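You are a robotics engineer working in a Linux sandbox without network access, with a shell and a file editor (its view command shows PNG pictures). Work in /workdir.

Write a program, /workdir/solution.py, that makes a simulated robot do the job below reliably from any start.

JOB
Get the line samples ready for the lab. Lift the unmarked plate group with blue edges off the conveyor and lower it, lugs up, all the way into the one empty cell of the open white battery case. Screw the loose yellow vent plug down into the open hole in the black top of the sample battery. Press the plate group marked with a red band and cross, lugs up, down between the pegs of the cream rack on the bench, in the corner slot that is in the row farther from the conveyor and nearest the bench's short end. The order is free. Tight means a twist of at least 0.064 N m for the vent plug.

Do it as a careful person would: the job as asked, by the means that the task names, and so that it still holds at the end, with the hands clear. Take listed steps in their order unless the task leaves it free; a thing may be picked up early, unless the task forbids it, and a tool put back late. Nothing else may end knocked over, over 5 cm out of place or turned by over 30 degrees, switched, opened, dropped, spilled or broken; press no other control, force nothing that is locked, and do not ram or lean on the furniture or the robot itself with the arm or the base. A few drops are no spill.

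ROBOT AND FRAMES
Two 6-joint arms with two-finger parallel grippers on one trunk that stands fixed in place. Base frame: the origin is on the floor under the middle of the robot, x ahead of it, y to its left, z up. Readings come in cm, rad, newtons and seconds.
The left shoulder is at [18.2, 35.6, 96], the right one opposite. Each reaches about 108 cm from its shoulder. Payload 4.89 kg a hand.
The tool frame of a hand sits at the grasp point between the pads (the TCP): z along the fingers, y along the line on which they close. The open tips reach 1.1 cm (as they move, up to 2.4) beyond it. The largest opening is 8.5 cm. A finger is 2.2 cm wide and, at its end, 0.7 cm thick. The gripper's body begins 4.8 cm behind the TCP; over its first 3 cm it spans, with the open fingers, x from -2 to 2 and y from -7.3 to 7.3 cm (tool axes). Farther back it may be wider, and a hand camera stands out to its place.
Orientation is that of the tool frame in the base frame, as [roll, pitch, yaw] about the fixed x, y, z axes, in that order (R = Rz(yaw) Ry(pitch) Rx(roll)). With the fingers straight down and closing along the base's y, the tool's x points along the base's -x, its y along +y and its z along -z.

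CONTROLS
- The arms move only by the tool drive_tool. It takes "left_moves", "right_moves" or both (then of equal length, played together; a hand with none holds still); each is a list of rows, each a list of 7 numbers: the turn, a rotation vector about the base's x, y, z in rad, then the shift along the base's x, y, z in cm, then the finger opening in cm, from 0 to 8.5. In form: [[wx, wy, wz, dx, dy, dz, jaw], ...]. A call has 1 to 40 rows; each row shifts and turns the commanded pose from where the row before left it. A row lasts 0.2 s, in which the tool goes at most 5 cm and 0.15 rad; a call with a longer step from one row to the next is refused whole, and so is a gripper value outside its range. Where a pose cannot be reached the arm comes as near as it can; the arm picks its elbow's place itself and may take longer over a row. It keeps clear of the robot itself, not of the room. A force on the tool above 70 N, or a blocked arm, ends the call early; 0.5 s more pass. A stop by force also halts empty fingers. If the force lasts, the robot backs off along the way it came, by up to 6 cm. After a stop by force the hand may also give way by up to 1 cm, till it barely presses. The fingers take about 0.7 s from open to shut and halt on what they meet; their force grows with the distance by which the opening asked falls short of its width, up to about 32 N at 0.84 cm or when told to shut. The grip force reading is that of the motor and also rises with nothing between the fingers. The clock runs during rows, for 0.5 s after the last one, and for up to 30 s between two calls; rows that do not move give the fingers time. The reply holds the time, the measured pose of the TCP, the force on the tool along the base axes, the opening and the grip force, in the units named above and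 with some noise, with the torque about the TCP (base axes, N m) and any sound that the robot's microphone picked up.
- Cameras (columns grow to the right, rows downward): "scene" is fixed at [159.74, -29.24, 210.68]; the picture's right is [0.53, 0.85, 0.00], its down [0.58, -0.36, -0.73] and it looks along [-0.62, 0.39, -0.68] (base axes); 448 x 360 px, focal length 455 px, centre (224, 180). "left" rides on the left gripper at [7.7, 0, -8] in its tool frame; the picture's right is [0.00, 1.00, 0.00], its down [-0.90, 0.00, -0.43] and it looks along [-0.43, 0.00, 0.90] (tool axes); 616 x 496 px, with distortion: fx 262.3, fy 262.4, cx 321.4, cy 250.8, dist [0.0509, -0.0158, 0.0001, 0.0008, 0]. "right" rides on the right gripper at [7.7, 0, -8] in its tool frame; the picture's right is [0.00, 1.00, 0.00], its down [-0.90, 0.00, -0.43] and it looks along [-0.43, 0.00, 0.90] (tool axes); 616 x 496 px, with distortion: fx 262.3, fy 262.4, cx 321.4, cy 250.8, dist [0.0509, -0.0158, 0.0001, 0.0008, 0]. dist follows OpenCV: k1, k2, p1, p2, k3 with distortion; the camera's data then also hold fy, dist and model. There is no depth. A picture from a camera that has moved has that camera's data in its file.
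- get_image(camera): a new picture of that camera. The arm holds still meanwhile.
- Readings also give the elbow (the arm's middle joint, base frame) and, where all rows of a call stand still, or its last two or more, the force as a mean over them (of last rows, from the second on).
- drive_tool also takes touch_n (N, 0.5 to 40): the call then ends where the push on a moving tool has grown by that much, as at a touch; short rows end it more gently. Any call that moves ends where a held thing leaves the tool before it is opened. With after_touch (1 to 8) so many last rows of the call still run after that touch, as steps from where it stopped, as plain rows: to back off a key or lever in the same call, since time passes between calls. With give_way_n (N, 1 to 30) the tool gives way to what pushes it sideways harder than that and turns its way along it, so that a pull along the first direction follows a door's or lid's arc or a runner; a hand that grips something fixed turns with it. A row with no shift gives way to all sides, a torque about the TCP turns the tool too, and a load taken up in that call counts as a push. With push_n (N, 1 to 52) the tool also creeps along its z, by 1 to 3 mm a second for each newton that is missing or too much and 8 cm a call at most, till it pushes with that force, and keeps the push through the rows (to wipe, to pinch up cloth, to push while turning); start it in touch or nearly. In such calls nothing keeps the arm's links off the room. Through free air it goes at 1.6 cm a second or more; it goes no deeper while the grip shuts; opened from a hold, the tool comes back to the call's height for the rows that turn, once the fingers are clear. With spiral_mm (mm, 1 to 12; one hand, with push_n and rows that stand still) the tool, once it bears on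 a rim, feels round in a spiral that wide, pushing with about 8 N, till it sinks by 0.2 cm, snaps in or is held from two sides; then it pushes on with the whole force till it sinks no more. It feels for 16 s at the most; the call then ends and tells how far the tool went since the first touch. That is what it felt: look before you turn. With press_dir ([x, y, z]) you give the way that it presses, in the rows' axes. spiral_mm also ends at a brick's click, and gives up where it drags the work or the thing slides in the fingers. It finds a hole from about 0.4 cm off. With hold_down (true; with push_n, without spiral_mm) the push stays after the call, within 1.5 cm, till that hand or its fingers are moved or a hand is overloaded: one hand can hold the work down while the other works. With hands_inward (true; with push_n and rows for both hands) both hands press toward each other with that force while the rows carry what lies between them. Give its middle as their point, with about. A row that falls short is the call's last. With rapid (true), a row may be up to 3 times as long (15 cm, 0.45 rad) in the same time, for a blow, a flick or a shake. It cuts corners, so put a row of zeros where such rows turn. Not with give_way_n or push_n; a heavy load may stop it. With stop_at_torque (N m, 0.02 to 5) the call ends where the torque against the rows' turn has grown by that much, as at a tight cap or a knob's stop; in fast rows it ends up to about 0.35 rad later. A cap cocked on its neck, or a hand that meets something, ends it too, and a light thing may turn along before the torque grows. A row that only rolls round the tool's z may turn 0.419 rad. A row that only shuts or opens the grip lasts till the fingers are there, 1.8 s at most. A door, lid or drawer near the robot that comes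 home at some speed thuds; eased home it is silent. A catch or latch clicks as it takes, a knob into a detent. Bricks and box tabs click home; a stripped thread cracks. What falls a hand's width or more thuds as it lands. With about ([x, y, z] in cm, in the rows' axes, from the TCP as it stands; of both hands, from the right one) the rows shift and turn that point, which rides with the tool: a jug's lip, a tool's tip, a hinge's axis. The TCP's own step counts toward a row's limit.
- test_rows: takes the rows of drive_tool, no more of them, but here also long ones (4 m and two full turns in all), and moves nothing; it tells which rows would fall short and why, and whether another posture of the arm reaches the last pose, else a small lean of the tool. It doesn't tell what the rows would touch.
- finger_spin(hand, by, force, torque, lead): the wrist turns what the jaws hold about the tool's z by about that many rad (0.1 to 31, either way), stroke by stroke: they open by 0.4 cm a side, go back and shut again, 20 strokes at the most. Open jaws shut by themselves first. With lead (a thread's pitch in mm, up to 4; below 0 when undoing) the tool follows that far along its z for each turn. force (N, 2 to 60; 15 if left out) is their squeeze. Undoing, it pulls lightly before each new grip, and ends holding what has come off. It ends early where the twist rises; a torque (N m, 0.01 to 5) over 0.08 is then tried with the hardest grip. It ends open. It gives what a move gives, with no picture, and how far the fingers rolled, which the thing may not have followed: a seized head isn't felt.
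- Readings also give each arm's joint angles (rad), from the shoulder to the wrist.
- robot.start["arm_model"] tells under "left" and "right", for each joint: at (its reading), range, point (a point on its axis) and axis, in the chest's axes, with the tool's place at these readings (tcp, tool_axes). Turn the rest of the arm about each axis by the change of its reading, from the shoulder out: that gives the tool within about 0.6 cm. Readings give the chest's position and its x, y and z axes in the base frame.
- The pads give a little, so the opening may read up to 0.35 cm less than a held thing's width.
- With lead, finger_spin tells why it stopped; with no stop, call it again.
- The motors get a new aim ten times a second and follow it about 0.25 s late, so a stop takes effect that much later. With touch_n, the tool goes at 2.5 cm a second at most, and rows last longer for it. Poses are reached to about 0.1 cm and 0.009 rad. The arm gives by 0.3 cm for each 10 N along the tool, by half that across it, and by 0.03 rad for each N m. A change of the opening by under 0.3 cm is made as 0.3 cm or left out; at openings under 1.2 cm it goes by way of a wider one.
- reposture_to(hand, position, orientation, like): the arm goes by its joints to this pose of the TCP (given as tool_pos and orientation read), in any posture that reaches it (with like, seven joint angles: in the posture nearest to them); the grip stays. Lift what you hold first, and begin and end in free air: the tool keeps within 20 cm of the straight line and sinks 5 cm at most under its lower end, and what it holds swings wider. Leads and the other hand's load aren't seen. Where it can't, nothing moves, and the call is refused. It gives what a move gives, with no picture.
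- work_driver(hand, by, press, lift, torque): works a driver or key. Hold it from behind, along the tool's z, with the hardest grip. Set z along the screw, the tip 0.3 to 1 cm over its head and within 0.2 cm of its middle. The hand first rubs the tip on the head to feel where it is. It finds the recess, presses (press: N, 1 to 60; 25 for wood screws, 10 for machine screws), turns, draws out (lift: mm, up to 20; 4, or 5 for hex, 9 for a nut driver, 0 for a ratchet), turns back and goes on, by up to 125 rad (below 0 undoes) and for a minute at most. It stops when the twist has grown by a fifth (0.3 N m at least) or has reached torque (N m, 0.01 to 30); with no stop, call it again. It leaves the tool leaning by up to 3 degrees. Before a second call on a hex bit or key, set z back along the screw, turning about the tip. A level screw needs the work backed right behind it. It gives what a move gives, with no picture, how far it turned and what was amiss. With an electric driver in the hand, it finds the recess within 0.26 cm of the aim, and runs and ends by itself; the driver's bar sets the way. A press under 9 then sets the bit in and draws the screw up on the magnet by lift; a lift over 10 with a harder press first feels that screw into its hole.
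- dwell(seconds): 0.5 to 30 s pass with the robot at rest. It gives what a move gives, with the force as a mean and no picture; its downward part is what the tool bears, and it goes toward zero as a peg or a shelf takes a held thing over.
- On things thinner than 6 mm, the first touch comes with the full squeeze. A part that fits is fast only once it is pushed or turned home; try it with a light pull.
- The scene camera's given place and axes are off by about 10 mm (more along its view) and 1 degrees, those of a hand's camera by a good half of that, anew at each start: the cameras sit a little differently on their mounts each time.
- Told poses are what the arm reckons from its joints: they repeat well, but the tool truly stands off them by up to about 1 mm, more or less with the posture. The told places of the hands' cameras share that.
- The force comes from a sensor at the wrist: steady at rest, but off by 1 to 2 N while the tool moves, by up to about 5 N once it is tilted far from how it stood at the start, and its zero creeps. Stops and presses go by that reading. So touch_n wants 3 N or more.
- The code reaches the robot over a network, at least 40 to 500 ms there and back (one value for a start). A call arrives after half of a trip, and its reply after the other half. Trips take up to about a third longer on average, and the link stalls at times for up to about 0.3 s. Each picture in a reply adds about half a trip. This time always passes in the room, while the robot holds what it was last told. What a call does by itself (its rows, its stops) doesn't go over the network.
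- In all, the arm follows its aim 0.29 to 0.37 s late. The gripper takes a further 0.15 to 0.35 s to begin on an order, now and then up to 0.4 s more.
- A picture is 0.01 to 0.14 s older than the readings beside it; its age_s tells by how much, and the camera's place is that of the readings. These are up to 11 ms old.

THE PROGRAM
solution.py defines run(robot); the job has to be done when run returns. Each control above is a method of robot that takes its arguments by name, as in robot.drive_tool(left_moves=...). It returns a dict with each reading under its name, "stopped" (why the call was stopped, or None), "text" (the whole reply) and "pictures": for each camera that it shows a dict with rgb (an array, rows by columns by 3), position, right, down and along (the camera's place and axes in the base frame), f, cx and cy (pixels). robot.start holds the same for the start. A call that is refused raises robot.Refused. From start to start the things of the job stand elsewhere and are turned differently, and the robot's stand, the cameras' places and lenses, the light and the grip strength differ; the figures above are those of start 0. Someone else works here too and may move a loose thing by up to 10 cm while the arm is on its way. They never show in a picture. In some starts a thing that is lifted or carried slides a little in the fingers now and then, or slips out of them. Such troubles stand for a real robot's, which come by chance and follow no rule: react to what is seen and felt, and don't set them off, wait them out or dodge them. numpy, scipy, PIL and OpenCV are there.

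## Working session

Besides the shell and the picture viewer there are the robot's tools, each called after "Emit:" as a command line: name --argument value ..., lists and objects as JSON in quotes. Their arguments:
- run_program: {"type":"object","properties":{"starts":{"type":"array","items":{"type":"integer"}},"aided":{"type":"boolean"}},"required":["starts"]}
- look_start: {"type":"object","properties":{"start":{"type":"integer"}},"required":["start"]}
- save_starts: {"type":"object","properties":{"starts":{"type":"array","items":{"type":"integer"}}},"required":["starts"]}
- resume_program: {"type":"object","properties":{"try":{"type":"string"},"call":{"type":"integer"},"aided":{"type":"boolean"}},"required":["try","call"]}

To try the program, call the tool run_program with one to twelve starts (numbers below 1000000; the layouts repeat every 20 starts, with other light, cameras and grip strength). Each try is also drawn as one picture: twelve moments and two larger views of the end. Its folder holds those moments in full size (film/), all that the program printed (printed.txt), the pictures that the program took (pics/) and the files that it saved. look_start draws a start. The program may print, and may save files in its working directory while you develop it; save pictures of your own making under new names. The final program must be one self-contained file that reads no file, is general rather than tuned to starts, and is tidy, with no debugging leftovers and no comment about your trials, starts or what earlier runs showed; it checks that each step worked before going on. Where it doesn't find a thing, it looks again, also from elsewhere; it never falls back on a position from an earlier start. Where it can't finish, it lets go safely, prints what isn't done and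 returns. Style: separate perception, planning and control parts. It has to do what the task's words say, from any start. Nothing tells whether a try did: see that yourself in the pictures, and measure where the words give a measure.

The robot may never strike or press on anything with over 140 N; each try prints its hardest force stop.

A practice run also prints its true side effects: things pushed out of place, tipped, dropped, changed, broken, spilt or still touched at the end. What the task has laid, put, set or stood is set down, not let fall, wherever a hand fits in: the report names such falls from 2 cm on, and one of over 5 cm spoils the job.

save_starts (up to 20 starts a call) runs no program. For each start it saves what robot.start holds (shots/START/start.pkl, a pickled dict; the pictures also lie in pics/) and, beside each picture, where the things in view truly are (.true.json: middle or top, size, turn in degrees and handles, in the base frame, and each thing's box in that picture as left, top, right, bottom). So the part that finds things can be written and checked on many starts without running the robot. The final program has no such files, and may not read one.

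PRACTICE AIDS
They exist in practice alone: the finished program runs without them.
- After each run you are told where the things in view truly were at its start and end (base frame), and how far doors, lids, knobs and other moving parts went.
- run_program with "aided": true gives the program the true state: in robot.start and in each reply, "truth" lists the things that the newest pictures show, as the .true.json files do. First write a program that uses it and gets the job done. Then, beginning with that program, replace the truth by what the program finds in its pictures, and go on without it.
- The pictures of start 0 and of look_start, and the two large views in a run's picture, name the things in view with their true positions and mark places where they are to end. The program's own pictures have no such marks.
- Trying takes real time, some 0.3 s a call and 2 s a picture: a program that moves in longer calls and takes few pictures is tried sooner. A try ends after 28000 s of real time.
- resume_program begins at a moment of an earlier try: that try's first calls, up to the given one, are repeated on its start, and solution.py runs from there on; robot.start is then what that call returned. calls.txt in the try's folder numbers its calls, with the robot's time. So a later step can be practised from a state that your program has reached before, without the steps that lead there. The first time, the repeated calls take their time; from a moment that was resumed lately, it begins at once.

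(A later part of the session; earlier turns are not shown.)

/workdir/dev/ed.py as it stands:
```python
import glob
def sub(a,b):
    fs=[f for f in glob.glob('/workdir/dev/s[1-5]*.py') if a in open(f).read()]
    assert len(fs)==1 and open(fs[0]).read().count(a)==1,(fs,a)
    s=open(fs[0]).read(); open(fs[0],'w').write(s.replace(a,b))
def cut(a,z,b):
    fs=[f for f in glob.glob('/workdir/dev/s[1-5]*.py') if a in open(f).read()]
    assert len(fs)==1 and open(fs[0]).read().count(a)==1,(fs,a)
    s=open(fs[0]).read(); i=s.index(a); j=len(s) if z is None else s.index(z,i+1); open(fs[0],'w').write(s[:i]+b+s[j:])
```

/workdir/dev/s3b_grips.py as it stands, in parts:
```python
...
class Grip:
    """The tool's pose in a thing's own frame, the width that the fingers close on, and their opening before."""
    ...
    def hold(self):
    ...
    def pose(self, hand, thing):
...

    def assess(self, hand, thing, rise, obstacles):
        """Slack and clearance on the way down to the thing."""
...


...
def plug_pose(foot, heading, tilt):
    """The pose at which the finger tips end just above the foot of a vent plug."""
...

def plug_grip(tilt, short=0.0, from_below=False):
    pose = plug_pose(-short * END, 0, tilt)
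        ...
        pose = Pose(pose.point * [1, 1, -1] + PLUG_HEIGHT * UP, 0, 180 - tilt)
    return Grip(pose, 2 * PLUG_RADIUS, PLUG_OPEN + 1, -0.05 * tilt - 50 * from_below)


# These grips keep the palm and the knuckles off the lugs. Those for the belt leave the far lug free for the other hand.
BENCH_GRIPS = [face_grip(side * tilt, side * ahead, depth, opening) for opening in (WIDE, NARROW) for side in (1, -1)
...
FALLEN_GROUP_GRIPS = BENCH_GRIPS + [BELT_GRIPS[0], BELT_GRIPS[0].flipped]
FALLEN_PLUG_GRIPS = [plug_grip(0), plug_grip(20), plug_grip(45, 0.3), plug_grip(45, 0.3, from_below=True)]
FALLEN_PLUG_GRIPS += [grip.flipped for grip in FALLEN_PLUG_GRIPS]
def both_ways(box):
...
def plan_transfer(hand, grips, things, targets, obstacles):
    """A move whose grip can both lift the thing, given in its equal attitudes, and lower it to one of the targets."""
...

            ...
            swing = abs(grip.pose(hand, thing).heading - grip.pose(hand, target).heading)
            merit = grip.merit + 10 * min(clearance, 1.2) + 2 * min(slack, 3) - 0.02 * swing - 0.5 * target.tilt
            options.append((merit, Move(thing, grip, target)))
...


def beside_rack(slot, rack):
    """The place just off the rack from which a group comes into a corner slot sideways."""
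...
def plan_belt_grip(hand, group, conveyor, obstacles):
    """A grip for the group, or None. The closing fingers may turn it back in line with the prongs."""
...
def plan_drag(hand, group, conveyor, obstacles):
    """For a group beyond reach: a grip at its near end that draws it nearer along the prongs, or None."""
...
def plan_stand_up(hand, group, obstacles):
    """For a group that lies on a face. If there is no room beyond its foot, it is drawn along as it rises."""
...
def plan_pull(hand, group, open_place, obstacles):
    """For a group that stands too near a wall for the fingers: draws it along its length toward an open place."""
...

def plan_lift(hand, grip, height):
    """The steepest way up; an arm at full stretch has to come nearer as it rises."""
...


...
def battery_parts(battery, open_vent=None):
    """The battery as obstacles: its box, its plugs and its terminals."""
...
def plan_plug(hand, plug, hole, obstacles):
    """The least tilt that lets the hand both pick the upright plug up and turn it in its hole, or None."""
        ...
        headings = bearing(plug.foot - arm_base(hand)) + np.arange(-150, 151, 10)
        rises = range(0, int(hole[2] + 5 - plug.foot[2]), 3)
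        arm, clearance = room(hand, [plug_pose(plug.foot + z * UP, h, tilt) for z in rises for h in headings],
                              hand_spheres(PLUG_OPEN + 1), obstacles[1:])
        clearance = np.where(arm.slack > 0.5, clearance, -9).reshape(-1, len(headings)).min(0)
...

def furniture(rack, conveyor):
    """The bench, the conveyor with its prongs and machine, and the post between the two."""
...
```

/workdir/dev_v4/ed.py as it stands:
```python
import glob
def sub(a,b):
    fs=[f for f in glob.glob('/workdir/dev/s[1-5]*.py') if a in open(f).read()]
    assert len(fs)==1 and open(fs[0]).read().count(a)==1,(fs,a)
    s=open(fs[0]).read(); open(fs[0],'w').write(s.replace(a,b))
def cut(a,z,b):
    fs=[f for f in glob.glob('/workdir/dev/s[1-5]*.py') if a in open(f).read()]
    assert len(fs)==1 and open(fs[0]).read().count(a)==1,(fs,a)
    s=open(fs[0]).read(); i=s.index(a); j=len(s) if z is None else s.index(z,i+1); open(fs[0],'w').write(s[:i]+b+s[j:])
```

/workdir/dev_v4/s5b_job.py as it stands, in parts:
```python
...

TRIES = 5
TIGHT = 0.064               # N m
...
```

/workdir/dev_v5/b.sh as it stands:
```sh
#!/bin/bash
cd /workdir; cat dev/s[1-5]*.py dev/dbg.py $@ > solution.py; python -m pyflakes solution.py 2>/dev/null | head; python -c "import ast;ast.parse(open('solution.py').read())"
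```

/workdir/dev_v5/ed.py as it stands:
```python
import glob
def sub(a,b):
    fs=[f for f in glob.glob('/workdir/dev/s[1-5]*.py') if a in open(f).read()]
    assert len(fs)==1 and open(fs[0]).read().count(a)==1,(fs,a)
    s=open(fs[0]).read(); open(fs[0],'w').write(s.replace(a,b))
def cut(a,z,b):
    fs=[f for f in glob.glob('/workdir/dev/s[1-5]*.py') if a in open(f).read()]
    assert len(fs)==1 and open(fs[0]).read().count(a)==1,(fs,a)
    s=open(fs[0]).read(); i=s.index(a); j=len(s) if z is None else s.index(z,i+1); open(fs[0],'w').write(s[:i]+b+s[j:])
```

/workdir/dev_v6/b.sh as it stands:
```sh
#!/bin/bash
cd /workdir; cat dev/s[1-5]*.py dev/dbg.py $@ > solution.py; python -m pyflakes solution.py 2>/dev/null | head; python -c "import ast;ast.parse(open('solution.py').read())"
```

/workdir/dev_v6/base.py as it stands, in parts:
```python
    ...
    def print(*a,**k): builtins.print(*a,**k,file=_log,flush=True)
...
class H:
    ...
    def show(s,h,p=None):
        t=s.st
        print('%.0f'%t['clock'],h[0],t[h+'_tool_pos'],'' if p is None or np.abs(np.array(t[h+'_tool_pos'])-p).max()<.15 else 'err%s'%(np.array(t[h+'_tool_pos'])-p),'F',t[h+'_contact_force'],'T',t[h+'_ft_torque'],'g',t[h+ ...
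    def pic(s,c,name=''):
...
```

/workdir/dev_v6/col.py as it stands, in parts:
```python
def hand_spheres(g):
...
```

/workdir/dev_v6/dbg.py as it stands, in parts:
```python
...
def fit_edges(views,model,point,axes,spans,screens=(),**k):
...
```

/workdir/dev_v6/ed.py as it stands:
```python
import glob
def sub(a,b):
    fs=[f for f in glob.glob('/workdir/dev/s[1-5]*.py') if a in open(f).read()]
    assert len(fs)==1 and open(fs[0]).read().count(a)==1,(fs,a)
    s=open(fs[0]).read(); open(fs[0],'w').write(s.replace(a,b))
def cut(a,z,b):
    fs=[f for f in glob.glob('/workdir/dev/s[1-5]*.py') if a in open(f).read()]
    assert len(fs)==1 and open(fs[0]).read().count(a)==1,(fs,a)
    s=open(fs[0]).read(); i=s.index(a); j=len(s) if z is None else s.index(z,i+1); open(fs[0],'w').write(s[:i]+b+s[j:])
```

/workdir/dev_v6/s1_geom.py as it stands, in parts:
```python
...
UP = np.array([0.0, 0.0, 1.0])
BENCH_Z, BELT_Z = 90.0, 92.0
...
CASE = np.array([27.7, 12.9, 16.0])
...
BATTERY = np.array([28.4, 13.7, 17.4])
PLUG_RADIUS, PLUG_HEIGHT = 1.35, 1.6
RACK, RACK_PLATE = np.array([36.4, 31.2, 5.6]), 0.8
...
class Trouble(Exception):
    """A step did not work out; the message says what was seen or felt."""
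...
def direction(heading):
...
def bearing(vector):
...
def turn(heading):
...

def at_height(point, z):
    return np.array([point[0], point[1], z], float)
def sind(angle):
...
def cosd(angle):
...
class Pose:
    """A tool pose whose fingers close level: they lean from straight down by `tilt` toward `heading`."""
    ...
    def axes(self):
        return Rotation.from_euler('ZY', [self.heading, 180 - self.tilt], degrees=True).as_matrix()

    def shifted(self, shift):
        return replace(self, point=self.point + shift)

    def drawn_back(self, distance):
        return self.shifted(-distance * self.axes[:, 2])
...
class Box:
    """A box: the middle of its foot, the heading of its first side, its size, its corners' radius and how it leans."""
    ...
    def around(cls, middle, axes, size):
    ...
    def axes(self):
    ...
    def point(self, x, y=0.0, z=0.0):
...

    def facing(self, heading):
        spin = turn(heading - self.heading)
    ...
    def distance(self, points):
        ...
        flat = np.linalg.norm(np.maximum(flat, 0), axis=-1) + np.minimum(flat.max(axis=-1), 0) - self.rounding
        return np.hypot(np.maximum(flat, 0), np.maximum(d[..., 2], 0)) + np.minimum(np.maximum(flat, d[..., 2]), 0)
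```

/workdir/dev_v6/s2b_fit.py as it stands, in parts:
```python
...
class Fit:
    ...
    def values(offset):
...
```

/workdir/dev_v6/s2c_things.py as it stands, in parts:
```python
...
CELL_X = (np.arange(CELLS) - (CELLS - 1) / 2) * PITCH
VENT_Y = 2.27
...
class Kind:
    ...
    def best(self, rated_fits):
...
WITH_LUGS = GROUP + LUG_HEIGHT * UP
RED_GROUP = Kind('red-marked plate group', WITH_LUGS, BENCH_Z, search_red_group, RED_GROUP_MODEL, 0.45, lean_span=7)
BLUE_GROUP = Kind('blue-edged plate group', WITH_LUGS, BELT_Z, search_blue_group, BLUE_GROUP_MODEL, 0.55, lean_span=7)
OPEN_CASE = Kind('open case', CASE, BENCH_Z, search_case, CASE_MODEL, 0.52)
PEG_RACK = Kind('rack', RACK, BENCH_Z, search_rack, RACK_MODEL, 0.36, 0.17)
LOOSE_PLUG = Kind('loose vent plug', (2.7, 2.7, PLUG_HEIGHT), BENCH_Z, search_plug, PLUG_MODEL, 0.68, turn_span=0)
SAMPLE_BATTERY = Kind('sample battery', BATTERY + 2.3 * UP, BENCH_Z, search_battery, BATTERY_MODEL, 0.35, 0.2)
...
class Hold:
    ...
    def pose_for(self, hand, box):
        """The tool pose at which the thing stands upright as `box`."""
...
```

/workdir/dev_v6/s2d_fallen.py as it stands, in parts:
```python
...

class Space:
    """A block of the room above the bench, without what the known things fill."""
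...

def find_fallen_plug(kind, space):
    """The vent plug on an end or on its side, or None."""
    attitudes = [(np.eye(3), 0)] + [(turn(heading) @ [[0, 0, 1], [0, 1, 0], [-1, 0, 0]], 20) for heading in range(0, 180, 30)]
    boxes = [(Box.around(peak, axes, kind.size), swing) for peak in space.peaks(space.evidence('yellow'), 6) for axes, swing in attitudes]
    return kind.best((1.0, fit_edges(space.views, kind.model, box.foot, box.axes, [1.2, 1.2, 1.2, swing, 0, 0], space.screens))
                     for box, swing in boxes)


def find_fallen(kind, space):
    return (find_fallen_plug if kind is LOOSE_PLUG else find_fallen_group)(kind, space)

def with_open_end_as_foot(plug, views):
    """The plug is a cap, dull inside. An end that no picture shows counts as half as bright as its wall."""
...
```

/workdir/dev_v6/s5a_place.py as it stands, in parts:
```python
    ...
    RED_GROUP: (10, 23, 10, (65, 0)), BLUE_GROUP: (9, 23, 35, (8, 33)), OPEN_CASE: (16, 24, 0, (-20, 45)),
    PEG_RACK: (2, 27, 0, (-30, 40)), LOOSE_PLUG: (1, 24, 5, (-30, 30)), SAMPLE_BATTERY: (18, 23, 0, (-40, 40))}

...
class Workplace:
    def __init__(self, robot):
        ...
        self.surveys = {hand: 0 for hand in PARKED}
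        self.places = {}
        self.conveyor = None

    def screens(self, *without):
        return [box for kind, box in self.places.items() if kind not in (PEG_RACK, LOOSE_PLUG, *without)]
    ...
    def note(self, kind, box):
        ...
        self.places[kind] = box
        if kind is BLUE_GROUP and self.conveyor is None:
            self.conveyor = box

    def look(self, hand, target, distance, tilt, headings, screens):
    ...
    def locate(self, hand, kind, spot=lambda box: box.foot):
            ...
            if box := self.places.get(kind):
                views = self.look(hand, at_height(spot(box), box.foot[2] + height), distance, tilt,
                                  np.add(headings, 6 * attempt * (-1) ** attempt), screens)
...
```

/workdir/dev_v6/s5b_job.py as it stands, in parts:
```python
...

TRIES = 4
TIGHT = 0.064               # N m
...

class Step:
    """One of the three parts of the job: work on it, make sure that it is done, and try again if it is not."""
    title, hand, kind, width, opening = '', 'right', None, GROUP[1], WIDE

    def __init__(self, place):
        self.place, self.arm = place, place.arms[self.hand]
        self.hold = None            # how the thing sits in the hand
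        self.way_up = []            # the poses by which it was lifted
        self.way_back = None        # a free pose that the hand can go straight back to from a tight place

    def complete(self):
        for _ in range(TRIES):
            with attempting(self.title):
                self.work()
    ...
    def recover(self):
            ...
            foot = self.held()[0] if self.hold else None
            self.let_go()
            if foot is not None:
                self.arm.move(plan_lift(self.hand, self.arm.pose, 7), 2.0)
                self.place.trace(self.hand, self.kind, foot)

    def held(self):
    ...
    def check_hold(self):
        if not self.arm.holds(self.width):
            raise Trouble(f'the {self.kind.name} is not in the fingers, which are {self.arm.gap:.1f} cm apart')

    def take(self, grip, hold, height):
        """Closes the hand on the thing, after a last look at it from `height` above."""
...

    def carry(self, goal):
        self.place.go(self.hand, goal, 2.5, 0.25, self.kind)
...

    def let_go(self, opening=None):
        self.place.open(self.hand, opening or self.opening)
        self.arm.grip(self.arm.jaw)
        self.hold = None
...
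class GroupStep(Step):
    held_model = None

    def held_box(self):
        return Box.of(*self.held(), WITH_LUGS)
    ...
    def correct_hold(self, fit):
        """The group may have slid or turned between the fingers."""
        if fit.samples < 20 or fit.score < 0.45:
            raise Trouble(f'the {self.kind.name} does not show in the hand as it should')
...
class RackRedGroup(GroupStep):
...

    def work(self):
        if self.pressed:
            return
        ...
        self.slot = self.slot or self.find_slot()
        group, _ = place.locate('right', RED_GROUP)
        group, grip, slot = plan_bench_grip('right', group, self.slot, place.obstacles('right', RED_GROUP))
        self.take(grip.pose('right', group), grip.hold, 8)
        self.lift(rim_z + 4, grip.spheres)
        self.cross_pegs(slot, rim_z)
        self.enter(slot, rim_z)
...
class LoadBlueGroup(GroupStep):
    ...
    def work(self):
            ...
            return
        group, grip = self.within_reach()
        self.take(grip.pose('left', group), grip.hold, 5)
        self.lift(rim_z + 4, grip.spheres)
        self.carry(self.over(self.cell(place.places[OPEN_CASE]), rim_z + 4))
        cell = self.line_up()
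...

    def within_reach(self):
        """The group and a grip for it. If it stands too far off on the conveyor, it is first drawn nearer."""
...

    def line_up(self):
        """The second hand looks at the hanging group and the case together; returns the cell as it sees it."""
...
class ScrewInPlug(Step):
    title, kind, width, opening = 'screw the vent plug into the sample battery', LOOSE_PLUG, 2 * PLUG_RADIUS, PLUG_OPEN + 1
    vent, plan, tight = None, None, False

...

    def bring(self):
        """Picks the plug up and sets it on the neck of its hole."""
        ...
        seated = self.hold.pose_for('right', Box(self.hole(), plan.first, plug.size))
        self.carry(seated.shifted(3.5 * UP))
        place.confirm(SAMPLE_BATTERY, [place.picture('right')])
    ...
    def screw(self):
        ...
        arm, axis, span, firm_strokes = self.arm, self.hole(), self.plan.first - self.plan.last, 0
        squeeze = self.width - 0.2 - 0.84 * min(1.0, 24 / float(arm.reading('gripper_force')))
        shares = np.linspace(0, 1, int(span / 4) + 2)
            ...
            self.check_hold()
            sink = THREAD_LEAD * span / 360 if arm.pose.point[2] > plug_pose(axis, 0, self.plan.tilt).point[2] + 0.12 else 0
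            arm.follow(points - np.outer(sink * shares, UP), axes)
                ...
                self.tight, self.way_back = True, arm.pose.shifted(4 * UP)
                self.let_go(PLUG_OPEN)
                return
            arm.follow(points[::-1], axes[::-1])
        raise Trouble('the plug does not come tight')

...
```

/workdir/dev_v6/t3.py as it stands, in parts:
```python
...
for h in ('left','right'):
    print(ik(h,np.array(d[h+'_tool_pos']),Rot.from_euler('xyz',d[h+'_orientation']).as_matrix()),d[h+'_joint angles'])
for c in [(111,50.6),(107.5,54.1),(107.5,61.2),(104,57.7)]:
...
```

```bash
cd /workdir; cat > /tmp/e.py <<'EOF'
exec(open('/workdir/dev/ed.py').read())
sub('obstacles[1:])','obstacles)')
sub("rises = range(0, int(hole[2] + 5 - plug.foot[2]), 3)","rises = np.arange(1, max(hole[2] - plug.foot[2], 0) + 6, 3)")
sub('''    def facing(self, heading):''','''    def shifted(self, shift):
        return replace(self, foot=self.foot + shift)

    def facing(self, heading):''')
sub('''        return np.hypot(np.maximum(flat, 0), np.maximum(d[..., 2], 0)) + np.minimum(np.maximum(flat, d[..., 2]), 0)
''','''        return np.hypot(np.maximum(flat, 0), np.maximum(d[..., 2], 0)) + np.minimum(np.maximum(flat, d[..., 2]), 0)

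    def clearance(self, obstacles):
        shares = np.array(list(itertools.product(np.linspace(-0.5, 0.5, 5), (-0.5, 0.5), np.linspace(0, 1, 5))))
        return min(obstacle.distance(self.foot + shares * self.size @ self.axes.T).min() for obstacle in obstacles)
''')
# fallen
sub('''    attitudes = [(np.eye(3), 0)] + [(turn(heading) @ [[0, 0, 1], [0, 1, 0], [-1, 0, 0]], 20) for heading in range(0, 180, 30)]''',
'''    attitudes = [(np.eye(3), 0)] + [(turn(heading) @ ON_ITS_SIDE, 20) for heading in range(0, 180, 30)]''')
sub('''    return kind.best((1.0, fit_edges(space.views, kind.model, box.foot, box.axes, [1.2, 1.2, 1.2, swing, 0, 0], space.screens))
                     for box, swing in boxes)
''','''    plug = kind.best((1.0, fit_edges(space.views, kind.model, box.foot, box.axes, [1.2, 1.2, 1.2, swing, 0, 0], space.screens))
                     for box, swing in boxes)
    return plug and with_open_end_as_foot(plug, space.views)
''')
sub('''class Space:''','''ON_ITS_SIDE = np.array([[0, 0, 1], [0, 1, 0], [-1, 0, 0]])


class Space:''')
s=open('dev/s2d_fallen.py').read(); a=s.index('def find_fallen(kind'); b=s.index('def with_open_end'); c=s.index('def find_fallen_plug')
open('dev/s2d_fallen.py','w').write(s[:c]+s[b:].rstrip('\n')+'\n\n\n'+s[c:a]+s[a:b])
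# workplace
sub('''        self.places = {}
        self.conveyor = None
''','''        self.places, self.first_places = {}, {}

    @property
    def conveyor(self):
        """The conveyor is known by the place and the heading of the group that stood on it."""
        return self.first_places.get(BLUE_GROUP)

    @property
    def open_places(self):
        """Where the bench is known to have room."""
        return [self.first_places[kind] for kind in (RED_GROUP, LOOSE_PLUG) if kind in self.first_places]
''')
sub('''        if kind is BLUE_GROUP and self.conveyor is None:
            self.conveyor = box
''','''        self.first_places.setdefault(kind, box)
''')
sub('''at_height(spot(box), box.foot[2] + height), distance''','''spot(box) + height * box.axes[:, 2], distance''')
sub('''PEG_RACK: (2, 27''','''PEG_RACK: (1.2, 27''')
# job
cut('''class Step:''','''    def complete(self):''','''class Step:
    """One of the three parts of the job: work on it, make sure that it is done, and try again if it is not."""
    title, hand, kind = '', 'right', None
    bulk, landing_force = np.zeros((0, 4)), 4.0

    def __init__(self, place):
        self.place, self.arm = place, place.arms[self.hand]
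        self.grip = None
        self.hold = None            # how the thing sits in the hand
        self.way_up = []            # the poses by which it was lifted
        self.way_back = None        # a free pose that the hand can go straight back to from a tight place

''')
sub('TRIES = 4','TRIES = 5')
sub('''        if not self.arm.holds(self.width):''','''        if not self.arm.holds(self.grip.width):''')
cut('''    def take(self, grip, hold, height):''','''    def carry(self, goal):''','''    def obstacles(self):
        return self.place.obstacles(self.hand, self.kind)

    def prepare(self):
        """Finds the thing and plans for it. If it stands or lies so that there is no plan, it is first shifted."""
        for _ in range(4):
            thing, _ = self.place.locate(self.hand, self.kind)
            if plan := self.plan_for(thing):
                return plan
            if not (move := self.plan_shift(thing)):
                break
            self.shift(move)
        raise Trouble(f'no grip reaches the {self.kind.name} as it stands or lies')

    def good_places(self):
        """Free places on the bench from which there is a plan."""
        boxes = [Box(at_height(spot.foot, BENCH_Z), spot.heading + swing, self.kind.size)
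                 for spot in self.place.open_places for swing in (0, 45, 90, 135)]
        return [way for box in boxes for way in both_ways(box)
                if box.shifted(UP).clearance(self.obstacles()) > 1.4 and self.plan_for(box)]

    def shift(self, move):
        self.take(move, 5)
        end = move.path[-1] if move.path else move.grip.pose(self.hand, move.target)
        if move.path:
            self.hold, self.way_back = None, None
            self.arm.move(move.path, 0.7, touch_n=30)
        else:
            self.lift(self.held()[0][2] + 7)
            self.carry(end.shifted(5 * UP))
            self.arm.meets(-6 * UP, self.landing_force)
        self.place.note(self.kind, move.target.shifted(at_height(self.arm.pose.point - end.point, 0)))
        self.way_back = plan_lift(self.hand, self.arm.pose, 5)[-1]
        self.let_go()

    def take(self, move, height):
        """Closes the hand on the thing, after a last look at it from `height` above."""
        self.grip, pose = move.grip, move.grip.pose(self.hand, move.thing)
        hover = plan_lift(self.hand, pose, height)[-1]
        self.place.open(self.hand, self.grip.opening)
        self.place.go(self.hand, hover, tolerance=0.2)
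        self.place.confirm(self.kind, [self.place.picture(self.hand)])
        self.way_back = hover
        if self.arm.meets(pose.point - self.arm.pose.point, 6, 1.0):
            raise Trouble(f'the fingers met something on their way to the {self.kind.name}')
        self.arm.grip(0)
        self.hold, self.way_up = self.grip.hold, [pose]

    def lift(self, foot_z):
        """Lifts the thing until its foot is at `foot_z`."""
        path = plan_lift(self.hand, self.way_up[0], max(3.0, foot_z - self.held()[0][2]))
        load = np.c_[self.hold.point + self.bulk[:, :3] @ self.hold.axes.T, self.bulk[:, 3]]
        self.place.shapes[self.hand] = np.vstack([hand_spheres(self.grip.width), load])
        self.way_up, self.way_back = self.way_up + path, None
        self.arm.move(path, 1.0)
        self.check_hold()

''')
sub('''    def let_go(self, opening=None):
        self.place.open(self.hand, opening or self.opening)
''','''    def let_go(self, widest=WIDE):
        self.place.open(self.hand, min(widest, self.grip.opening if self.grip else 8.5))
''')
sub('''    held_model = None

''','''    held_model, bulk, landing_force = None, GROUP_SPHERES, 12.0

    def plan_shift(self, group):
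        """Sets the group down in a good place; where its faces cannot be gripped, it is first moved by a lug."""
        obstacles = self.obstacles()
        move = plan_transfer(self.hand, FALLEN_GROUP_GRIPS, both_ways(group), self.good_places(), obstacles)
        if not move and group.tilt > 12:
            return plan_stand_up(self.hand, group, obstacles)
        if not move and self.place.open_places and group.foot[2] < BENCH_Z + 1:
            return plan_pull(self.hand, group, self.place.open_places[0].foot, obstacles)
        return move

''')
sub('fit.samples < 20 or fit.score < 0.45','fit.samples < 20 or fit.score < 0.3')
sub('''        group, _ = place.locate('right', RED_GROUP)
        group, grip, slot = plan_bench_grip('right', group, self.slot, place.obstacles('right', RED_GROUP))
        self.take(grip.pose('right', group), grip.hold, 8)
        self.lift(rim_z + 4, grip.spheres)
''','''        move = self.prepare()
        slot = move.target
        self.take(move, 8)
        self.lift(rim_z + 4)
''')
sub('''    def work(self):
        if self.pressed:''','''    def plan_for(self, group):
        return plan_transfer('right', BENCH_GRIPS, both_ways(group), both_ways(self.slot), self.obstacles())

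    def work(self):
        if self.pressed:''')
sub('''        group, grip = self.within_reach()
        self.take(grip.pose('left', group), grip.hold, 5)
        self.lift(rim_z + 4, grip.spheres)
''','''        self.take(self.prepare(), 5)
        self.lift(rim_z + 4)
''')
cut('''    def within_reach(self):''','''    def line_up(self):''','''    def plan_for(self, group):
        return plan_belt_grip('left', group, self.place.conveyor, self.obstacles())

    def plan_shift(self, group):
        conveyor = self.place.conveyor
        if group.tilt < 25 and abs((group.foot - conveyor.foot) @ direction(conveyor.heading)) < 12:
            return plan_drag('left', group, conveyor, self.obstacles())
        return super().plan_shift(group)

''')
sub('''    title, kind, width, opening = 'screw the vent plug into the sample battery', LOOSE_PLUG, 2 * PLUG_RADIUS, PLUG_OPEN + 1
''','''    title, kind = 'screw the vent plug into the sample battery', LOOSE_PLUG
''')
cut('''    def bring(self):''','''        self.carry(seated''','''    def obstacles(self):
        lid = battery_parts(self.place.places[SAMPLE_BATTERY], self.vent)
        return self.place.obstacles('right', LOOSE_PLUG, SAMPLE_BATTERY) + lid

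    def plan_for(self, plug):
        return plan_plug('right', plug, self.hole(), self.obstacles())

    def plan_shift(self, plug):
        """Sets the plug upright in a good place. One that stands on its top is first laid on its side."""
        targets = self.good_places()
        if plug.tilt > 135:
            targets = [Box.around(box.foot + PLUG_RADIUS * UP, box.axes @ ON_ITS_SIDE, box.size) for box in targets]
        attitudes = [plug.facing(plug.heading + swing) for swing in range(0, 360, 15)]
        return plan_transfer('right', FALLEN_PLUG_GRIPS, attitudes, targets, self.obstacles())

    def bring(self):
        """Picks the plug up and sets it on the neck of its hole."""
        place, arm = self.place, self.arm
        self.plan = self.prepare()
        self.take(self.plan.pick, 6)
        self.check_hold()
        self.lift(self.hole()[2] + 3.5)
        seated = self.hold.pose_for('right', Box(self.hole(), self.plan.first, self.kind.size))
''')
sub('''        squeeze = self.width - 0.2''','''        lowest = plug_pose(axis, 0, self.plan.tilt).point[2]
        squeeze = 2 * PLUG_RADIUS - 0.2''')
sub('''arm.pose.point[2] > plug_pose(axis, 0, self.plan.tilt).point[2] + 0.12 else 0''','''arm.pose.point[2] > lowest + 0.12 else 0''')
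sub('''                self.let_go(PLUG_OPEN)
                return
            arm.follow(points[::-1], axes[::-1])
''','''                self.let_go()
                return
            too_high = max(0.0, arm.pose.point[2] - lowest - 0.5)
            arm.follow(points[::-1] - np.outer(too_high * shares, UP), axes[::-1])
''')
sub('''    def let_go(self, opening=None):
        super().let_go(opening or PLUG_OPEN)
''','''    def let_go(self, widest=PLUG_OPEN):
        super().let_go(widest)
''')
sub('''Grip(pose, 2 * PLUG_RADIUS, PLUG_OPEN + 1, -0.05 * tilt - 50 * from_below)''','''Grip(pose, 2 * PLUG_RADIUS, PLUG_OPEN + 1, -0.05 * tilt)''')
sub(''' - 0.02 * swing - 0.5 * target.tilt''',''' - 0.02 * swing''')
EOF
python /tmp/e.py; dev/b.sh
cat > dev/t20.py <<'EOF'
exec(open('dev/data.py').read())
import json,sys
def layout(s):
    T={}; plugs=[]
    for f in glob.glob(f'shots/{s}/pics/*.true.json'):
        d=json.load(open(f)); d=d if isinstance(d,list) else d.get('things',d)
        for t in d:
            T[t['name']]=t
    slot=at_height(T['plate group']['centre']-56.8*U-21.7*V,90.8); b=T['dry sample battery']
    blue=Box(at_height(T['plate group']['centre'],92),45,WITH_LUGS)
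    red=at_height(T['red-crossed plate group']['centre'],90) if 'red-crossed plate group' in T else slot+[-39.6,-.7,-.8]
    return dict(slot=Box(slot,45,WITH_LUGS),rack=Box(slot+10.25*U-11.25*V-.8*UP,45,RACK),blue=blue,red=Box(red,45,WITH_LUGS),case=Box(red+[26.2,16.3,0],45,CASE),
      bat=Box(at_height(b['centre'],90),b['yaw']+90,SAMPLE_BATTERY.size),plug=Box(at_height(slot-16.5*U+11.45*V,90),0,LOOSE_PLUG.size))
def laden(G): return np.vstack([hand_spheres(G.width),np.c_[G.hold.point+GROUP_SPHERES[:,:3]@G.hold.axes.T,GROUP_SPHERES[:,3]]])
if __name__=='__main__':
  for s in range(20):
    L=layout(s); F=furniture(L['rack'],L['blue']); t=time.time(); o=[]
    def tr(f):
        try: return f()
        except Trouble as e: return str(e)
    obs=F+[L['case'],L['rack']]+battery_parts(L['bat'])
    m=plan_transfer('right',BENCH_GRIPS,both_ways(L['red']),both_ways(L['slot']),obs); G=m.grip
    a=G.pose('right',m.thing).shifted(9.6*UP)
    b=G.pose('right',beside_rack(m.target,L['rack'])).shifted(8.8*UP); o.append('%.1f/%.1f'%assess('right',[b,b.shifted(-3.2*UP)],laden(G),obs[:-1])); w=tr(lambda:route('right',a,b,laden(G),obs,True))
    o+=[(m.thing.heading,G.local.tilt,round(13.3-float(G.local.point[2]),1),G.opening,m.target.heading),w if isinstance(w,str) else [(*p.point.round().astype(int).tolist(),int(p.heading)) for p in w[:-1]]]
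    r=plan_plug('right',L['plug'],L['bat'].point(CELL_X[0],VENT_Y,BATTERY[2]),F+[L['case'],L['red'],L['rack']]+battery_parts(L['bat'],CELL_X[0])); o.append(r and 't%d pick %d %d..%d'%(r.tilt,r.pick.thing.heading,r.first,r.last))
    g=L['blue']
    while (m:=plan_belt_grip('left',g,L['blue'],F+[L['case']])) is None:
        P=plan_drag('left',g,L['blue'],F+[L['case']]); o.append('drag t%d'%(P.grip.local.tilt)); g=P.target
    print(s,*o,'%.1fs'%(time.time()-t))
EOF
python dev/t20.py
```

```text
0 3.4/0.7 (45, 20, 2.3, 7.0, 45) [(49, -2, 111, 44), (65, -2, 111, 44)] t15 pick 77 42..-27 1.7s
1 6.9/0.7 (45, 20, 2.3, 7.0, 45) [(54, -11, 123, 45), (68, -3, 119, 45)] t0 pick 123 47..-22 6.5s
2 6.9/0.5 (45, 20, 2.3, 7.0, 45) [(61, -14, 111, 45)] t5 pick 53 42..-27 1.0s
3 8.5/0.7 (45, 20, 2.3, 7.0, 45) [(43, -1, 111, 44), (58, -2, 111, 44)] t0 pick 121 62..-7 1.0s
4 4.9/0.7 (45, -15, 2.3, 7.0, 225) [(65, -9, 111, -135)] t5 pick 73 39..-30 1.0s
5 6.9/0.7 (45, 20, 2.3, 7.0, 45) [(56, -2, 111, 45), (72, -3, 111, 45)] t35 pick 23 18..-31 0.9s
6 7.8/0.7 (45, 20, 2.3, 7.0, 45) [(46, -5, 111, 45), (62, -5, 111, 45)] t5 pick 127 58..-11 1.0s
7 5.7/0.7 (45, 20, 2.3, 7.0, 45) [(69, -12, 111, 45), (81, -9, 111, 45)] t0 pick 79 39..-30 drag t56 1.1s
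8 8.5/0.7 (45, 20, 2.3, 7.0, 45) [(42, -2, 111, 44), (58, -2, 111, 44)] t20 pick 101 60..-9 1.2s
9 5.7/0.7 (45, 20, 2.3, 7.0, 45) [(57, -13, 119, 45), (71, -6, 123, 45)] t25 pick 9 15..-54 drag t56 4.7s
10 6.9/0.7 (45, 20, 2.3, 7.0, 45) [(56, -9, 111, 45)] t0 pick 113 56..-13 1.1s
11 6.9/0.7 (45, 20, 2.3, 7.0, 45) [(50, -8, 111, 45), (65, -9, 111, 45)] t0 pick 123 48..-21 1.2s
12 5.7/0.7 (45, 20, 2.3, 7.0, 45) [(53, -12, 111, 45), (69, -12, 111, 45)] t15 pick 79 29..-40 drag t56 1.5s
13 7.8/0.7 (45, 20, 2.3, 7.0, 45) [(47, -4, 111, 45), (62, -5, 111, 45)] t0 pick 27 36..-33 1.2s
14 6.9/0.7 (45, 20, 2.3, 7.0, 45) [(50, -8, 111, 45), (65, -9, 111, 45)] t0 pick 123 49..-20 1.0s
15 6.9/0.7 (225, -20, 2.3, 7.0, 225) [(54, -11, 123, -135), (68, -3, 119, -135)] t20 pick 63 55..-14 4.5s
16 6.9/0.7 (45, 20, 2.3, 7.0, 45) [(65, -9, 111, 45)] t15 pick 43 31..-38 1.0s
17 7.8/0.7 (45, 20, 2.3, 7.0, 45) [(45, 2, 115, 45), (65, 0, 123, 45), (74, 7, 119, 45)] t0 pick 47 63..-6 5.1s
18 5.7/0.7 (45, 20, 2.3, 7.0, 45) [(69, -12, 111, 45)] t0 pick 89 45..-24 drag t50 1.1s
19 7.8/0.7 (45, 20, 2.3, 7.0, 45) [(62, -5, 111, 45)] t10 pick 57 35..-34 1.0s
```

```bash
cd /workdir; cat > dev/t42.py <<'EOF'
# logical coverage of the rescue
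exec(open('dev/t20.py').read().split("if __name__")[0])
exec(''.join(open(f).read() for f in sorted(glob.glob('dev/s[45]*.py'))))
from multiprocessing import Pool
from collections import Counter
class R:
    start={}
for h,P in PARKED.items(): R.start.update({h+'_tool_pos':P.point,h+'_orientation':Rotation.from_matrix(P.axes).as_euler('xyz'),h+'_finger_gap':8.5})
def world(s):
    L=layout(s); W=Workplace(R)
    for k,n in((SAMPLE_BATTERY,'bat'),(OPEN_CASE,'case'),(RED_GROUP,'red'),(PEG_RACK,'rack'),(LOOSE_PLUG,'plug'),(BLUE_GROUP,'blue')): W.note(k,L[n])
    return L,W
def chain(step,box):
    o=[]
    for _ in range(4):
        step.place.note(step.kind,box); box=step.place.places[step.kind]
        if p:=step.plan_for(box): return o+['ok'+('N' if getattr(p,'grip',None) and p.grip.opening<7 else '')]
        m=step.plan_shift(box)
        if not m: return o+['STUCK']
        o.append('aside' if not m.path else 'stand' if box.tilt>12 else 'pull'); box=m.target
    return o+['LOOP']
FLAT=np.array([[1,0,0],[0,0,-1],[0,1,0]])
def one(s):
    rng=np.random.default_rng(s); L,W=world(s); res=[]; mode=sys.argv[1]
    if mode.startswith('plug'): st=ScrewInPlug(W); st.vent=CELL_X[0]
    elif mode.startswith('blue'): W.note(LOOSE_PLUG,None); W.note(RED_GROUP,L['slot']); st=LoadBlueGroup(W)
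    else: W.note(LOOSE_PLUG,None); st=RackRedGroup(W); st.slot=L['slot']
    while len(res)<int(sys.argv[2]):
        if mode.startswith('plug'):
            c=L['plug'].foot+at_height(rng.normal(0,5,3),0); h=rng.uniform(0,360)
            b={'plugup':Box(c,h,LOOSE_PLUG.size),'plugside':Box.around(c+1.35*UP,turn(h)@ON_ITS_SIDE,LOOSE_PLUG.size),'plugdown':Box.around(c+.8*UP,turn(h)*[1,-1,-1],LOOSE_PLUG.size)}[mode]
        else:
            u=rng.uniform(-36,2); c=at_height(L['slot'].foot+u*U+(rng.uniform(3,13) if u>-22 else rng.uniform(3,27))*V,90)
            if mode.startswith('blue'): c=at_height(L['case'].foot+rng.uniform(-10,25)*U+rng.uniform(8,20)*V,90)
            b={'up':Box(c,45+rng.normal(0,10),WITH_LUGS),'flat':Box.around(c+1.9*UP,turn(45+rng.choice([0,180])+rng.normal(0,20))@FLAT,WITH_LUGS),'end':Box.around(c+5.9*UP,turn(45+rng.choice([0,180])+rng.normal(0,10))@ON_ITS_SIDE,WITH_LUGS)}[mode.replace('blue','')]
        if b.clearance(st.obstacles())<.2: continue
        t=time.time(); r=chain(st,b); res.append((s,round(float((c-L['slot'].foot)@U)),round(float((c-L['slot'].foot)@V)),round(bearing(b.axes[:,2]) if b.tilt>20 else b.heading),' '.join(r),round(time.time()-t)))
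    return res
if __name__=='__main__':
    with Pool(2) as p: A=sum(p.map(one,range(20),1),[])
    print(Counter(a[4] for a in A),'max time',max(a[5] for a in A)); print([a[:4] for a in A if 'ok' not in a[4]])
EOF
export OMP_NUM_THREADS=1; for m in up flat; do timeout 280 python dev/t42.py $m 3; done
```

```text
Counter({'ok': 48, 'pull ok': 5, 'okN': 3, 'STUCK': 3, 'aside ok': 1}) max time 8
[(14, -1, 11, 35), (15, -10, 11, 31), (17, -25, 12, 40)]
Counter({'stand ok': 51, 'STUCK': 5, 'stand pull ok': 3, 'stand STUCK': 1}) max time 14
[(1, -32, 18, -32), (6, -16, 6, 110), (8, -19, 10, -21), (15, -34, 11, -35), (17, -25, 18, 143), (17, -36, 13, -73)]
```

```bash
cd /workdir; export OMP_NUM_THREADS=1; for m in end plugup plugside plugdown blueup blueflat; do echo $m; timeout 250 python dev/t42.py $m 1; done
```

```text
end
Counter({'STUCK': 12, 'ok': 7, 'aside ok': 1}) max time 11
[(1, -5, 7, 50), (2, -26, 10, 56), (4, 0, 8, 45), (5, -5, 11, 46), (6, -10, 6, 51), (12, -26, 26, 33), (14, -7, 10, -144), (15, -10, 11, 40), (16, -14, 7, 41), (17, 2, 9, -133), (18, -21, 10, 54), (19, -20, 12, 30)]
plugup
Counter({'ok': 20}) max time 1
[]
plugside
Counter({'STUCK': 17, 'aside ok': 3}) max time 9
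[(0, -17, 11, 6), (1, -12, 10, 147), (2, -18, 9, 33), (3, -19, 12, 58), (5, -24, 10, 103), (6, -21, 15, 119), (7, -15, 13, 81), (8, -27, 13, -76), (9, -18, 15, -80), (10, -23, 13, 54), (11, -19, 11, 47), (12, -15, 1, 41), (14, -18, 6, -50), (15, -25, 13, 53), (16, -16, 16, 125), (17, -11, 9, 133), (19, -14, 16, 22)]
plugdown
Counter({'aside STUCK': 17, 'STUCK': 3}) max time 17
[(0, -17, 11, 0), (1, -12, 10, 0), (2, -18, 9, 0), (3, -19, 12, 0), (4, -19, 13, 0), (5, -24, 10, 0), (6, -21, 15, 0), (7, -15, 13, 0), (8, -27, 13, 0), (9, -18, 15, 0), (10, -23, 13, 0), (11, -19, 11, 0), (12, -15, 1, 0), (13, -21, -6, 0), (14, -18, 6, 0), (15, -25, 13, 0), (16, -16, 16, 0), (17, -11, 9, 0), (18, -22, 9, 0), (19, -14, 16, 0)]
blueup
Counter({'ok': 10, 'aside ok': 7, 'STUCK': 2, 'pull aside ok': 1}) max time 3
[(5, 18, 32, 56), (12, -2, 31, 61)]
blueflat
Counter({'STUCK': 12, 'stand pull ok': 3, 'stand STUCK': 3, 'stand aside ok': 1, 'stand ok': 1}) max time 3
[(2, 12, 33, -28), (3, 9, 38, -63), (4, 2, 41, -37), (5, 8, 39, -71), (7, 12, 36, -76), (8, 1, 38, -64), (9, 13, 38, 144), (10, 0, 43, -60), (11, 1, 38, 153), (13, 21, 32, 172), (15, 9, 40, -75), (16, 5, 37, -34), (17, 19, 33, 137), (18, 10, 37, 157), (19, 12, 43, -33)]
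```

```bash
cd /workdir; cat > dev/t43.py <<'EOF'
exec(open('dev/t42.py').read().split("def one")[0])
for s in (0,6,12):
    L,W=world(s); st=ScrewInPlug(W); st.vent=CELL_X[0]; obs=st.obstacles(); print(s,L['plug'].foot,[round(b.heading) for b in st.good_places()])
    for t in (-60,-45,-30,30,45,60):
        o=[]
        for h in range(0,360,30):
            g=plug_grip(abs(t),.3); g=g.flipped if t<0 else g
            a,c=g.assess('right',L['plug'].facing(h),8,obs); o.append('%4.0f/%4.1f'%(a,c))
        print('%3d'%t,*o)
EOF
python dev/t43.py
```

```text
0 [62.92  2.12 90.  ] [0, 180, 45, 225, 90, 270, 135, 315]
-60   33/-5.3  -99/-1.2   37/ 0.2   30/-1.6   15/-9.1    2/-3.7   -7/-2.9  -10/-2.5   -9/-6.7   -2/-9.9   11/-4.7   24/-5.3
-45   30/-3.6  -99/ 1.0   33/ 1.0   27/-0.8   16/-4.6    5/-3.4   -2/-0.9   -6/-2.9   -4/-5.0    2/-8.2   12/-4.2   22/-3.2
-30   26/ 0.1  -99/ 1.0   28/ 0.8   23/ 0.6   16/-0.3    8/-0.7    3/-0.4    0/-3.4    2/-3.6    6/-6.0   13/-3.0   20/-2.6
 30   26/ 0.1   29/ 1.0   28/ 1.0   23/ 1.0   16/-1.1    8/-1.2    3/-0.7  -99/-3.4    2/-3.6    6/-7.8   13/-3.0   20/-2.6
 45   30/-3.6   34/ 1.0   33/ 1.0   27/-0.8   16/-4.6    5/-3.4   -2/-3.3  -99/-2.9   -4/-5.0    2/-8.2   12/-4.2   22/-3.2
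 60   33/-5.3   38/-1.6   37/-1.6   30/-1.6   15/-9.1    2/-3.7   -7/-3.5  -99/-2.5   -9/-6.7   -2/-9.9   11/-4.7   24/-5.3
6 [59.42 -1.38 90.  ] [0, 180, 45, 225, 90, 270, 135, 315]
-60   38/-5.0  -99/-1.2   42/ 0.5   34/ 0.9   19/-5.5    6/-6.9   -2/-2.9   -6/-2.5   -4/-6.7    3/-8.9   15/-4.7   29/-5.4
-45   35/-3.0  -99/ 1.0   38/ 1.0   31/ 1.0   20/-4.2    9/-3.9    2/-0.9   -1/-2.9    1/-5.0    7/-7.2   16/-3.4   27/-3.2
-30   30/ 0.5  -99/ 1.0   32/ 1.0   27/ 1.0   20/ 1.0   13/ 1.0    7/-0.4    5/-2.8    6/-3.6   11/-5.1   17/-2.1   25/-1.6
 30   30/ 0.5   33/ 1.0   32/ 1.0   27/ 1.0   20/ 1.0   13/ 1.0    7/-0.7  -99/-2.8    6/-3.6   11/-6.8   17/-2.1   25/-1.6
 45   35/-3.0   39/ 1.0   38/ 1.0   31/ 1.0   20/-4.2    9/-3.9    2/-3.3  -99/-2.9    1/-5.0    7/-7.5   16/-3.4   27/-3.2
 60   38/-5.0   43/-1.6   42/-1.6   34/-1.6   19/-5.5    6/-6.9   -2/-3.5  -99/-2.5   -4/-6.7    3/-8.9   15/-4.7   29/-5.4
12 [66.42 -8.48 90.  ] [0, 180, 45, 225, 90, 270, 135, 315]
-60   38/-5.2   42/-1.0   39/ 0.9   29/-3.9   13/-5.4    2/ 0.0   -6/-2.9   -8/-2.5   -5/-6.7    4/-9.6   18/-4.7   30/-5.4
-45   35/-3.9   38/ 1.0   35/ 1.0   27/ 1.0   15/-1.5    5/ 1.0   -1/-0.9   -3/-2.9   -0/-5.0    7/-7.9   18/-3.9   28/-3.8
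-30   30/-1.3   31/ 1.0   29/ 1.0   24/ 0.9   16/ 1.0    9/ 1.0    5/-0.4    3/-3.4    5/-3.6   10/-5.8   18/-2.7   25/-2.3
 30   30/-1.3   31/ 1.0   29/ 1.0   24/ 1.0   16/ 1.0    9/ 1.0    5/-0.7    3/-3.4    5/-3.6   10/-7.5   18/-2.7   25/-2.3
 45   35/-3.9   38/ 1.0   35/ 1.0   27/ 1.0   15/-1.5    5/ 1.0   -1/-3.3  -99/-2.9   -0/-5.0    7/-7.9   18/-3.9   28/-3.8
 60   38/-5.2   42/-1.6   39/-1.6   29/-3.9   13/-5.4    2/-1.6  -99/-3.5  -99/-2.5   -5/-6.7    4/-9.6   18/-4.7   30/-5.4
```

```bash
cd /workdir; cat > /tmp/e.py <<'EOF'
exec(open('/workdir/dev/ed.py').read())
cut('''def plug_grip(tilt, short''','''# These grips keep''','''def plug_grip(tilt):
    return Grip(plug_pose(np.zeros(3), 0, tilt), 2 * PLUG_RADIUS, PLUG_OPEN + 1)


def turning_grip(tilt, height):
    """A grip across a plug that has fallen over. The finger tips end just beyond its axis, `height` above its foot."""
    return Grip(Pose(height * UP, 0, tilt).drawn_back(tip_reach(2 * PLUG_RADIUS) - 0.5), 2 * PLUG_RADIUS, PLUG_OPEN + 1)


''')
sub('''[plug_grip(0), plug_grip(20), plug_grip(45, 0.3), plug_grip(45, 0.3, from_below=True)]''','''[plug_grip(0), plug_grip(20), turning_grip(135, 0.25)] + [turning_grip(tilt, 0.8) for tilt in (60, 75, 90)]''')
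sub('''def plan_lift(hand''','''def plan_plug_shift(hand, plug, places, obstacles):
    """A plug on its top is laid on its side. One on its side is put down so nearly upright that it tips onto its foot."""
    lean = 90 if plug.tilt > 135 else 35 if plug.tilt > 45 else 0
    middle = (PLUG_RADIUS * sind(lean) + PLUG_HEIGHT / 2 * cosd(lean)) * UP
    targets = [Box.around(box.foot + middle, pitched(heading, lean), box.size) for box in places for heading in range(0, 360, 30)]
    attitudes = [plug.facing(plug.heading + swing) for swing in range(0, 360, 15 if lean != 35 else 5)]
    return plan_transfer(hand, FALLEN_PLUG_GRIPS, attitudes, targets, obstacles)


def plan_lift(hand''')
sub('''def at_height(''','''def pitched(heading, pitch):
    return Rotation.from_euler('ZY', [heading, pitch], degrees=True).as_matrix()


def at_height(''')
sub('''        return Rotation.from_euler('ZY', [self.heading, 180 - self.tilt], degrees=True).as_matrix()''','''        return pitched(self.heading, 180 - self.tilt)''')
sub('''ON_ITS_SIDE = np.array([[0, 0, 1], [0, 1, 0], [-1, 0, 0]])


''','')
sub('turn(heading) @ ON_ITS_SIDE, 20','pitched(heading, 90), 20')
cut('''        """Sets the plug upright in a good place.''','''    def bring(self)''','''        return plan_plug_shift('right', plug, self.good_places([0]), self.obstacles())

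    def shift(self, move):
        super().shift(move)
        self.place.trace('right', LOOSE_PLUG, move.target.foot)

''')
cut('''    def good_places(self):''','''    def shift(self, move):''','''    def good_places(self, swings):
        """Free places on the bench from which there is a plan."""
        boxes = [Box(at_height(spot.foot, BENCH_Z), spot.heading + swing, self.kind.size)
                 for spot in self.place.open_places for swing in swings]
        return [box for box in boxes if box.shifted(UP).clearance(self.obstacles()) > 1.4 and self.plan_for(box)]

''')
sub('self.good_places(), obstacles)','self.good_places(range(0, 360, 45)), obstacles)')
sub('''range(0, 360, 15 if lean != 35 else 5)]''','''range(0, 360, 15)]''')
EOF
python /tmp/e.py; sed -i 's/turn(h)@ON_ITS_SIDE/pitched(h,90)/; s/@ON_ITS_SIDE/@pitched(0,90)/' dev/t42.py
python - <<'EOF'
s=open('/workdir/dev/t42.py').read()
s=s.replace("box=m.target\n","box=m.target\n        if step.kind is LOOSE_PLUG and box.tilt<45: box=Box(at_height(box.foot,90),0,box.size)\n")
open('/workdir/dev/t42.py','w').write(s)
EOF
export OMP_NUM_THREADS=1; for m in plugside plugdown; do echo $m; timeout 250 python dev/t42.py $m 2; done
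```

```text
plugside
Counter({'aside ok': 29, 'STUCK': 11}) max time 3
[(1, -12, 10, 147), (3, -19, 12, 58), (7, -15, 13, 81), (8, -25, 19, 134), (9, -14, 6, -29), (12, -23, 19, 163), (14, -13, 17, -102), (15, -15, 11, 83), (16, -11, 4, -71), (17, -11, 9, 133), (18, -6, 8, -152)]
plugdown
Counter({'aside STUCK': 18, 'aside aside ok': 17, 'STUCK': 5}) max time 6
[(0, -17, 11, 0), (0, -17, 15, 0), (1, -12, 10, 0), (1, -14, 11, 0), (2, -18, 9, 0), (2, -17, 8, 0), (3, -19, 12, 0), (3, -20, 10, 0), (6, -21, 15, 0), (6, -20, 7, 0), (8, -27, 13, 0), (8, -25, 19, 0), (9, -18, 15, 0), (9, -14, 6, 0), (11, -20, 2, 0), (12, -15, 1, 0), (14, -18, 6, 0), (14, -16, 5, 0), (15, -25, 13, 0), (15, -15, 11, 0), (17, -11, 9, 0), (17, -23, 18, 0), (18, -6, 8, 0)]
```

```bash
cd /workdir; cat > /tmp/e.py <<'EOF'
exec(open('/workdir/dev/ed.py').read())
cut('''    @property
    def open_places(self):''','''    def screens(''','''    def open_places(self, kind):
        """The places between the things on the bench that have the most room round them."""
        feet = [box.foot for box in self.first_places.values() if box.foot[2] == BENCH_Z]
        points = np.unique([a + share * (b - a) for a, b in itertools.combinations(feet, 2) for share in (0, 0.25, 0.5, 0.75, 1)], axis=0)
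        return sorted(points, key=lambda point: -min(solid.distance(point) for solid in self.solids(kind)))[:3]

''')
cut('''    def good_places(self, swings):''','''    def shift(self, move):''','''    def good_places(self, headings):
        """Free places on the bench from which there is a plan."""
        boxes = [Box(point, heading, self.kind.size) for point in self.place.open_places(self.kind) for heading in headings]
        return [box for box in boxes if box.shifted(UP).clearance(self.obstacles()) > 1.4 and self.plan_for(box)]

''')
sub('''if not move and self.place.open_places and group.foot[2] < BENCH_Z + 1:''','''if not move and group.foot[2] < BENCH_Z + 1:''')
sub('self.place.open_places[0].foot','self.place.open_places(self.kind)[0]')
EOF
python /tmp/e.py; export OMP_NUM_THREADS=1; for m in plugside plugdown up flat; do echo $m; timeout 250 python dev/t42.py $m 2; done
```

```text
plugside
Counter({'aside ok': 29, 'STUCK': 11}) max time 7
[(1, -12, 10, 147), (3, -19, 12, 58), (7, -15, 13, 81), (8, -25, 19, 134), (9, -14, 6, -29), (12, -23, 19, 163), (14, -13, 17, -102), (15, -15, 11, 83), (16, -11, 4, -71), (17, -11, 9, 133), (18, -6, 8, -152)]
plugdown
Counter({'aside aside ok': 32, 'aside STUCK': 4, 'STUCK': 4}) max time 11
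[(0, -17, 11, 0), (0, -17, 15, 0), (1, -12, 10, 0), (1, -14, 11, 0), (9, -14, 6, 0), (17, -11, 9, 0), (17, -23, 18, 0), (18, -6, 8, 0)]
up
Counter({'ok': 34, 'pull ok': 3, 'okN': 1, 'aside ok': 1, 'STUCK': 1}) max time 14
[(15, -10, 11, 31)]
flat
Counter({'stand ok': 36, 'STUCK': 3, 'stand STUCK': 1}) max time 19
[(1, -32, 18, -32), (6, -16, 6, 110), (15, -34, 11, -35), (17, -25, 18, 143)]
```

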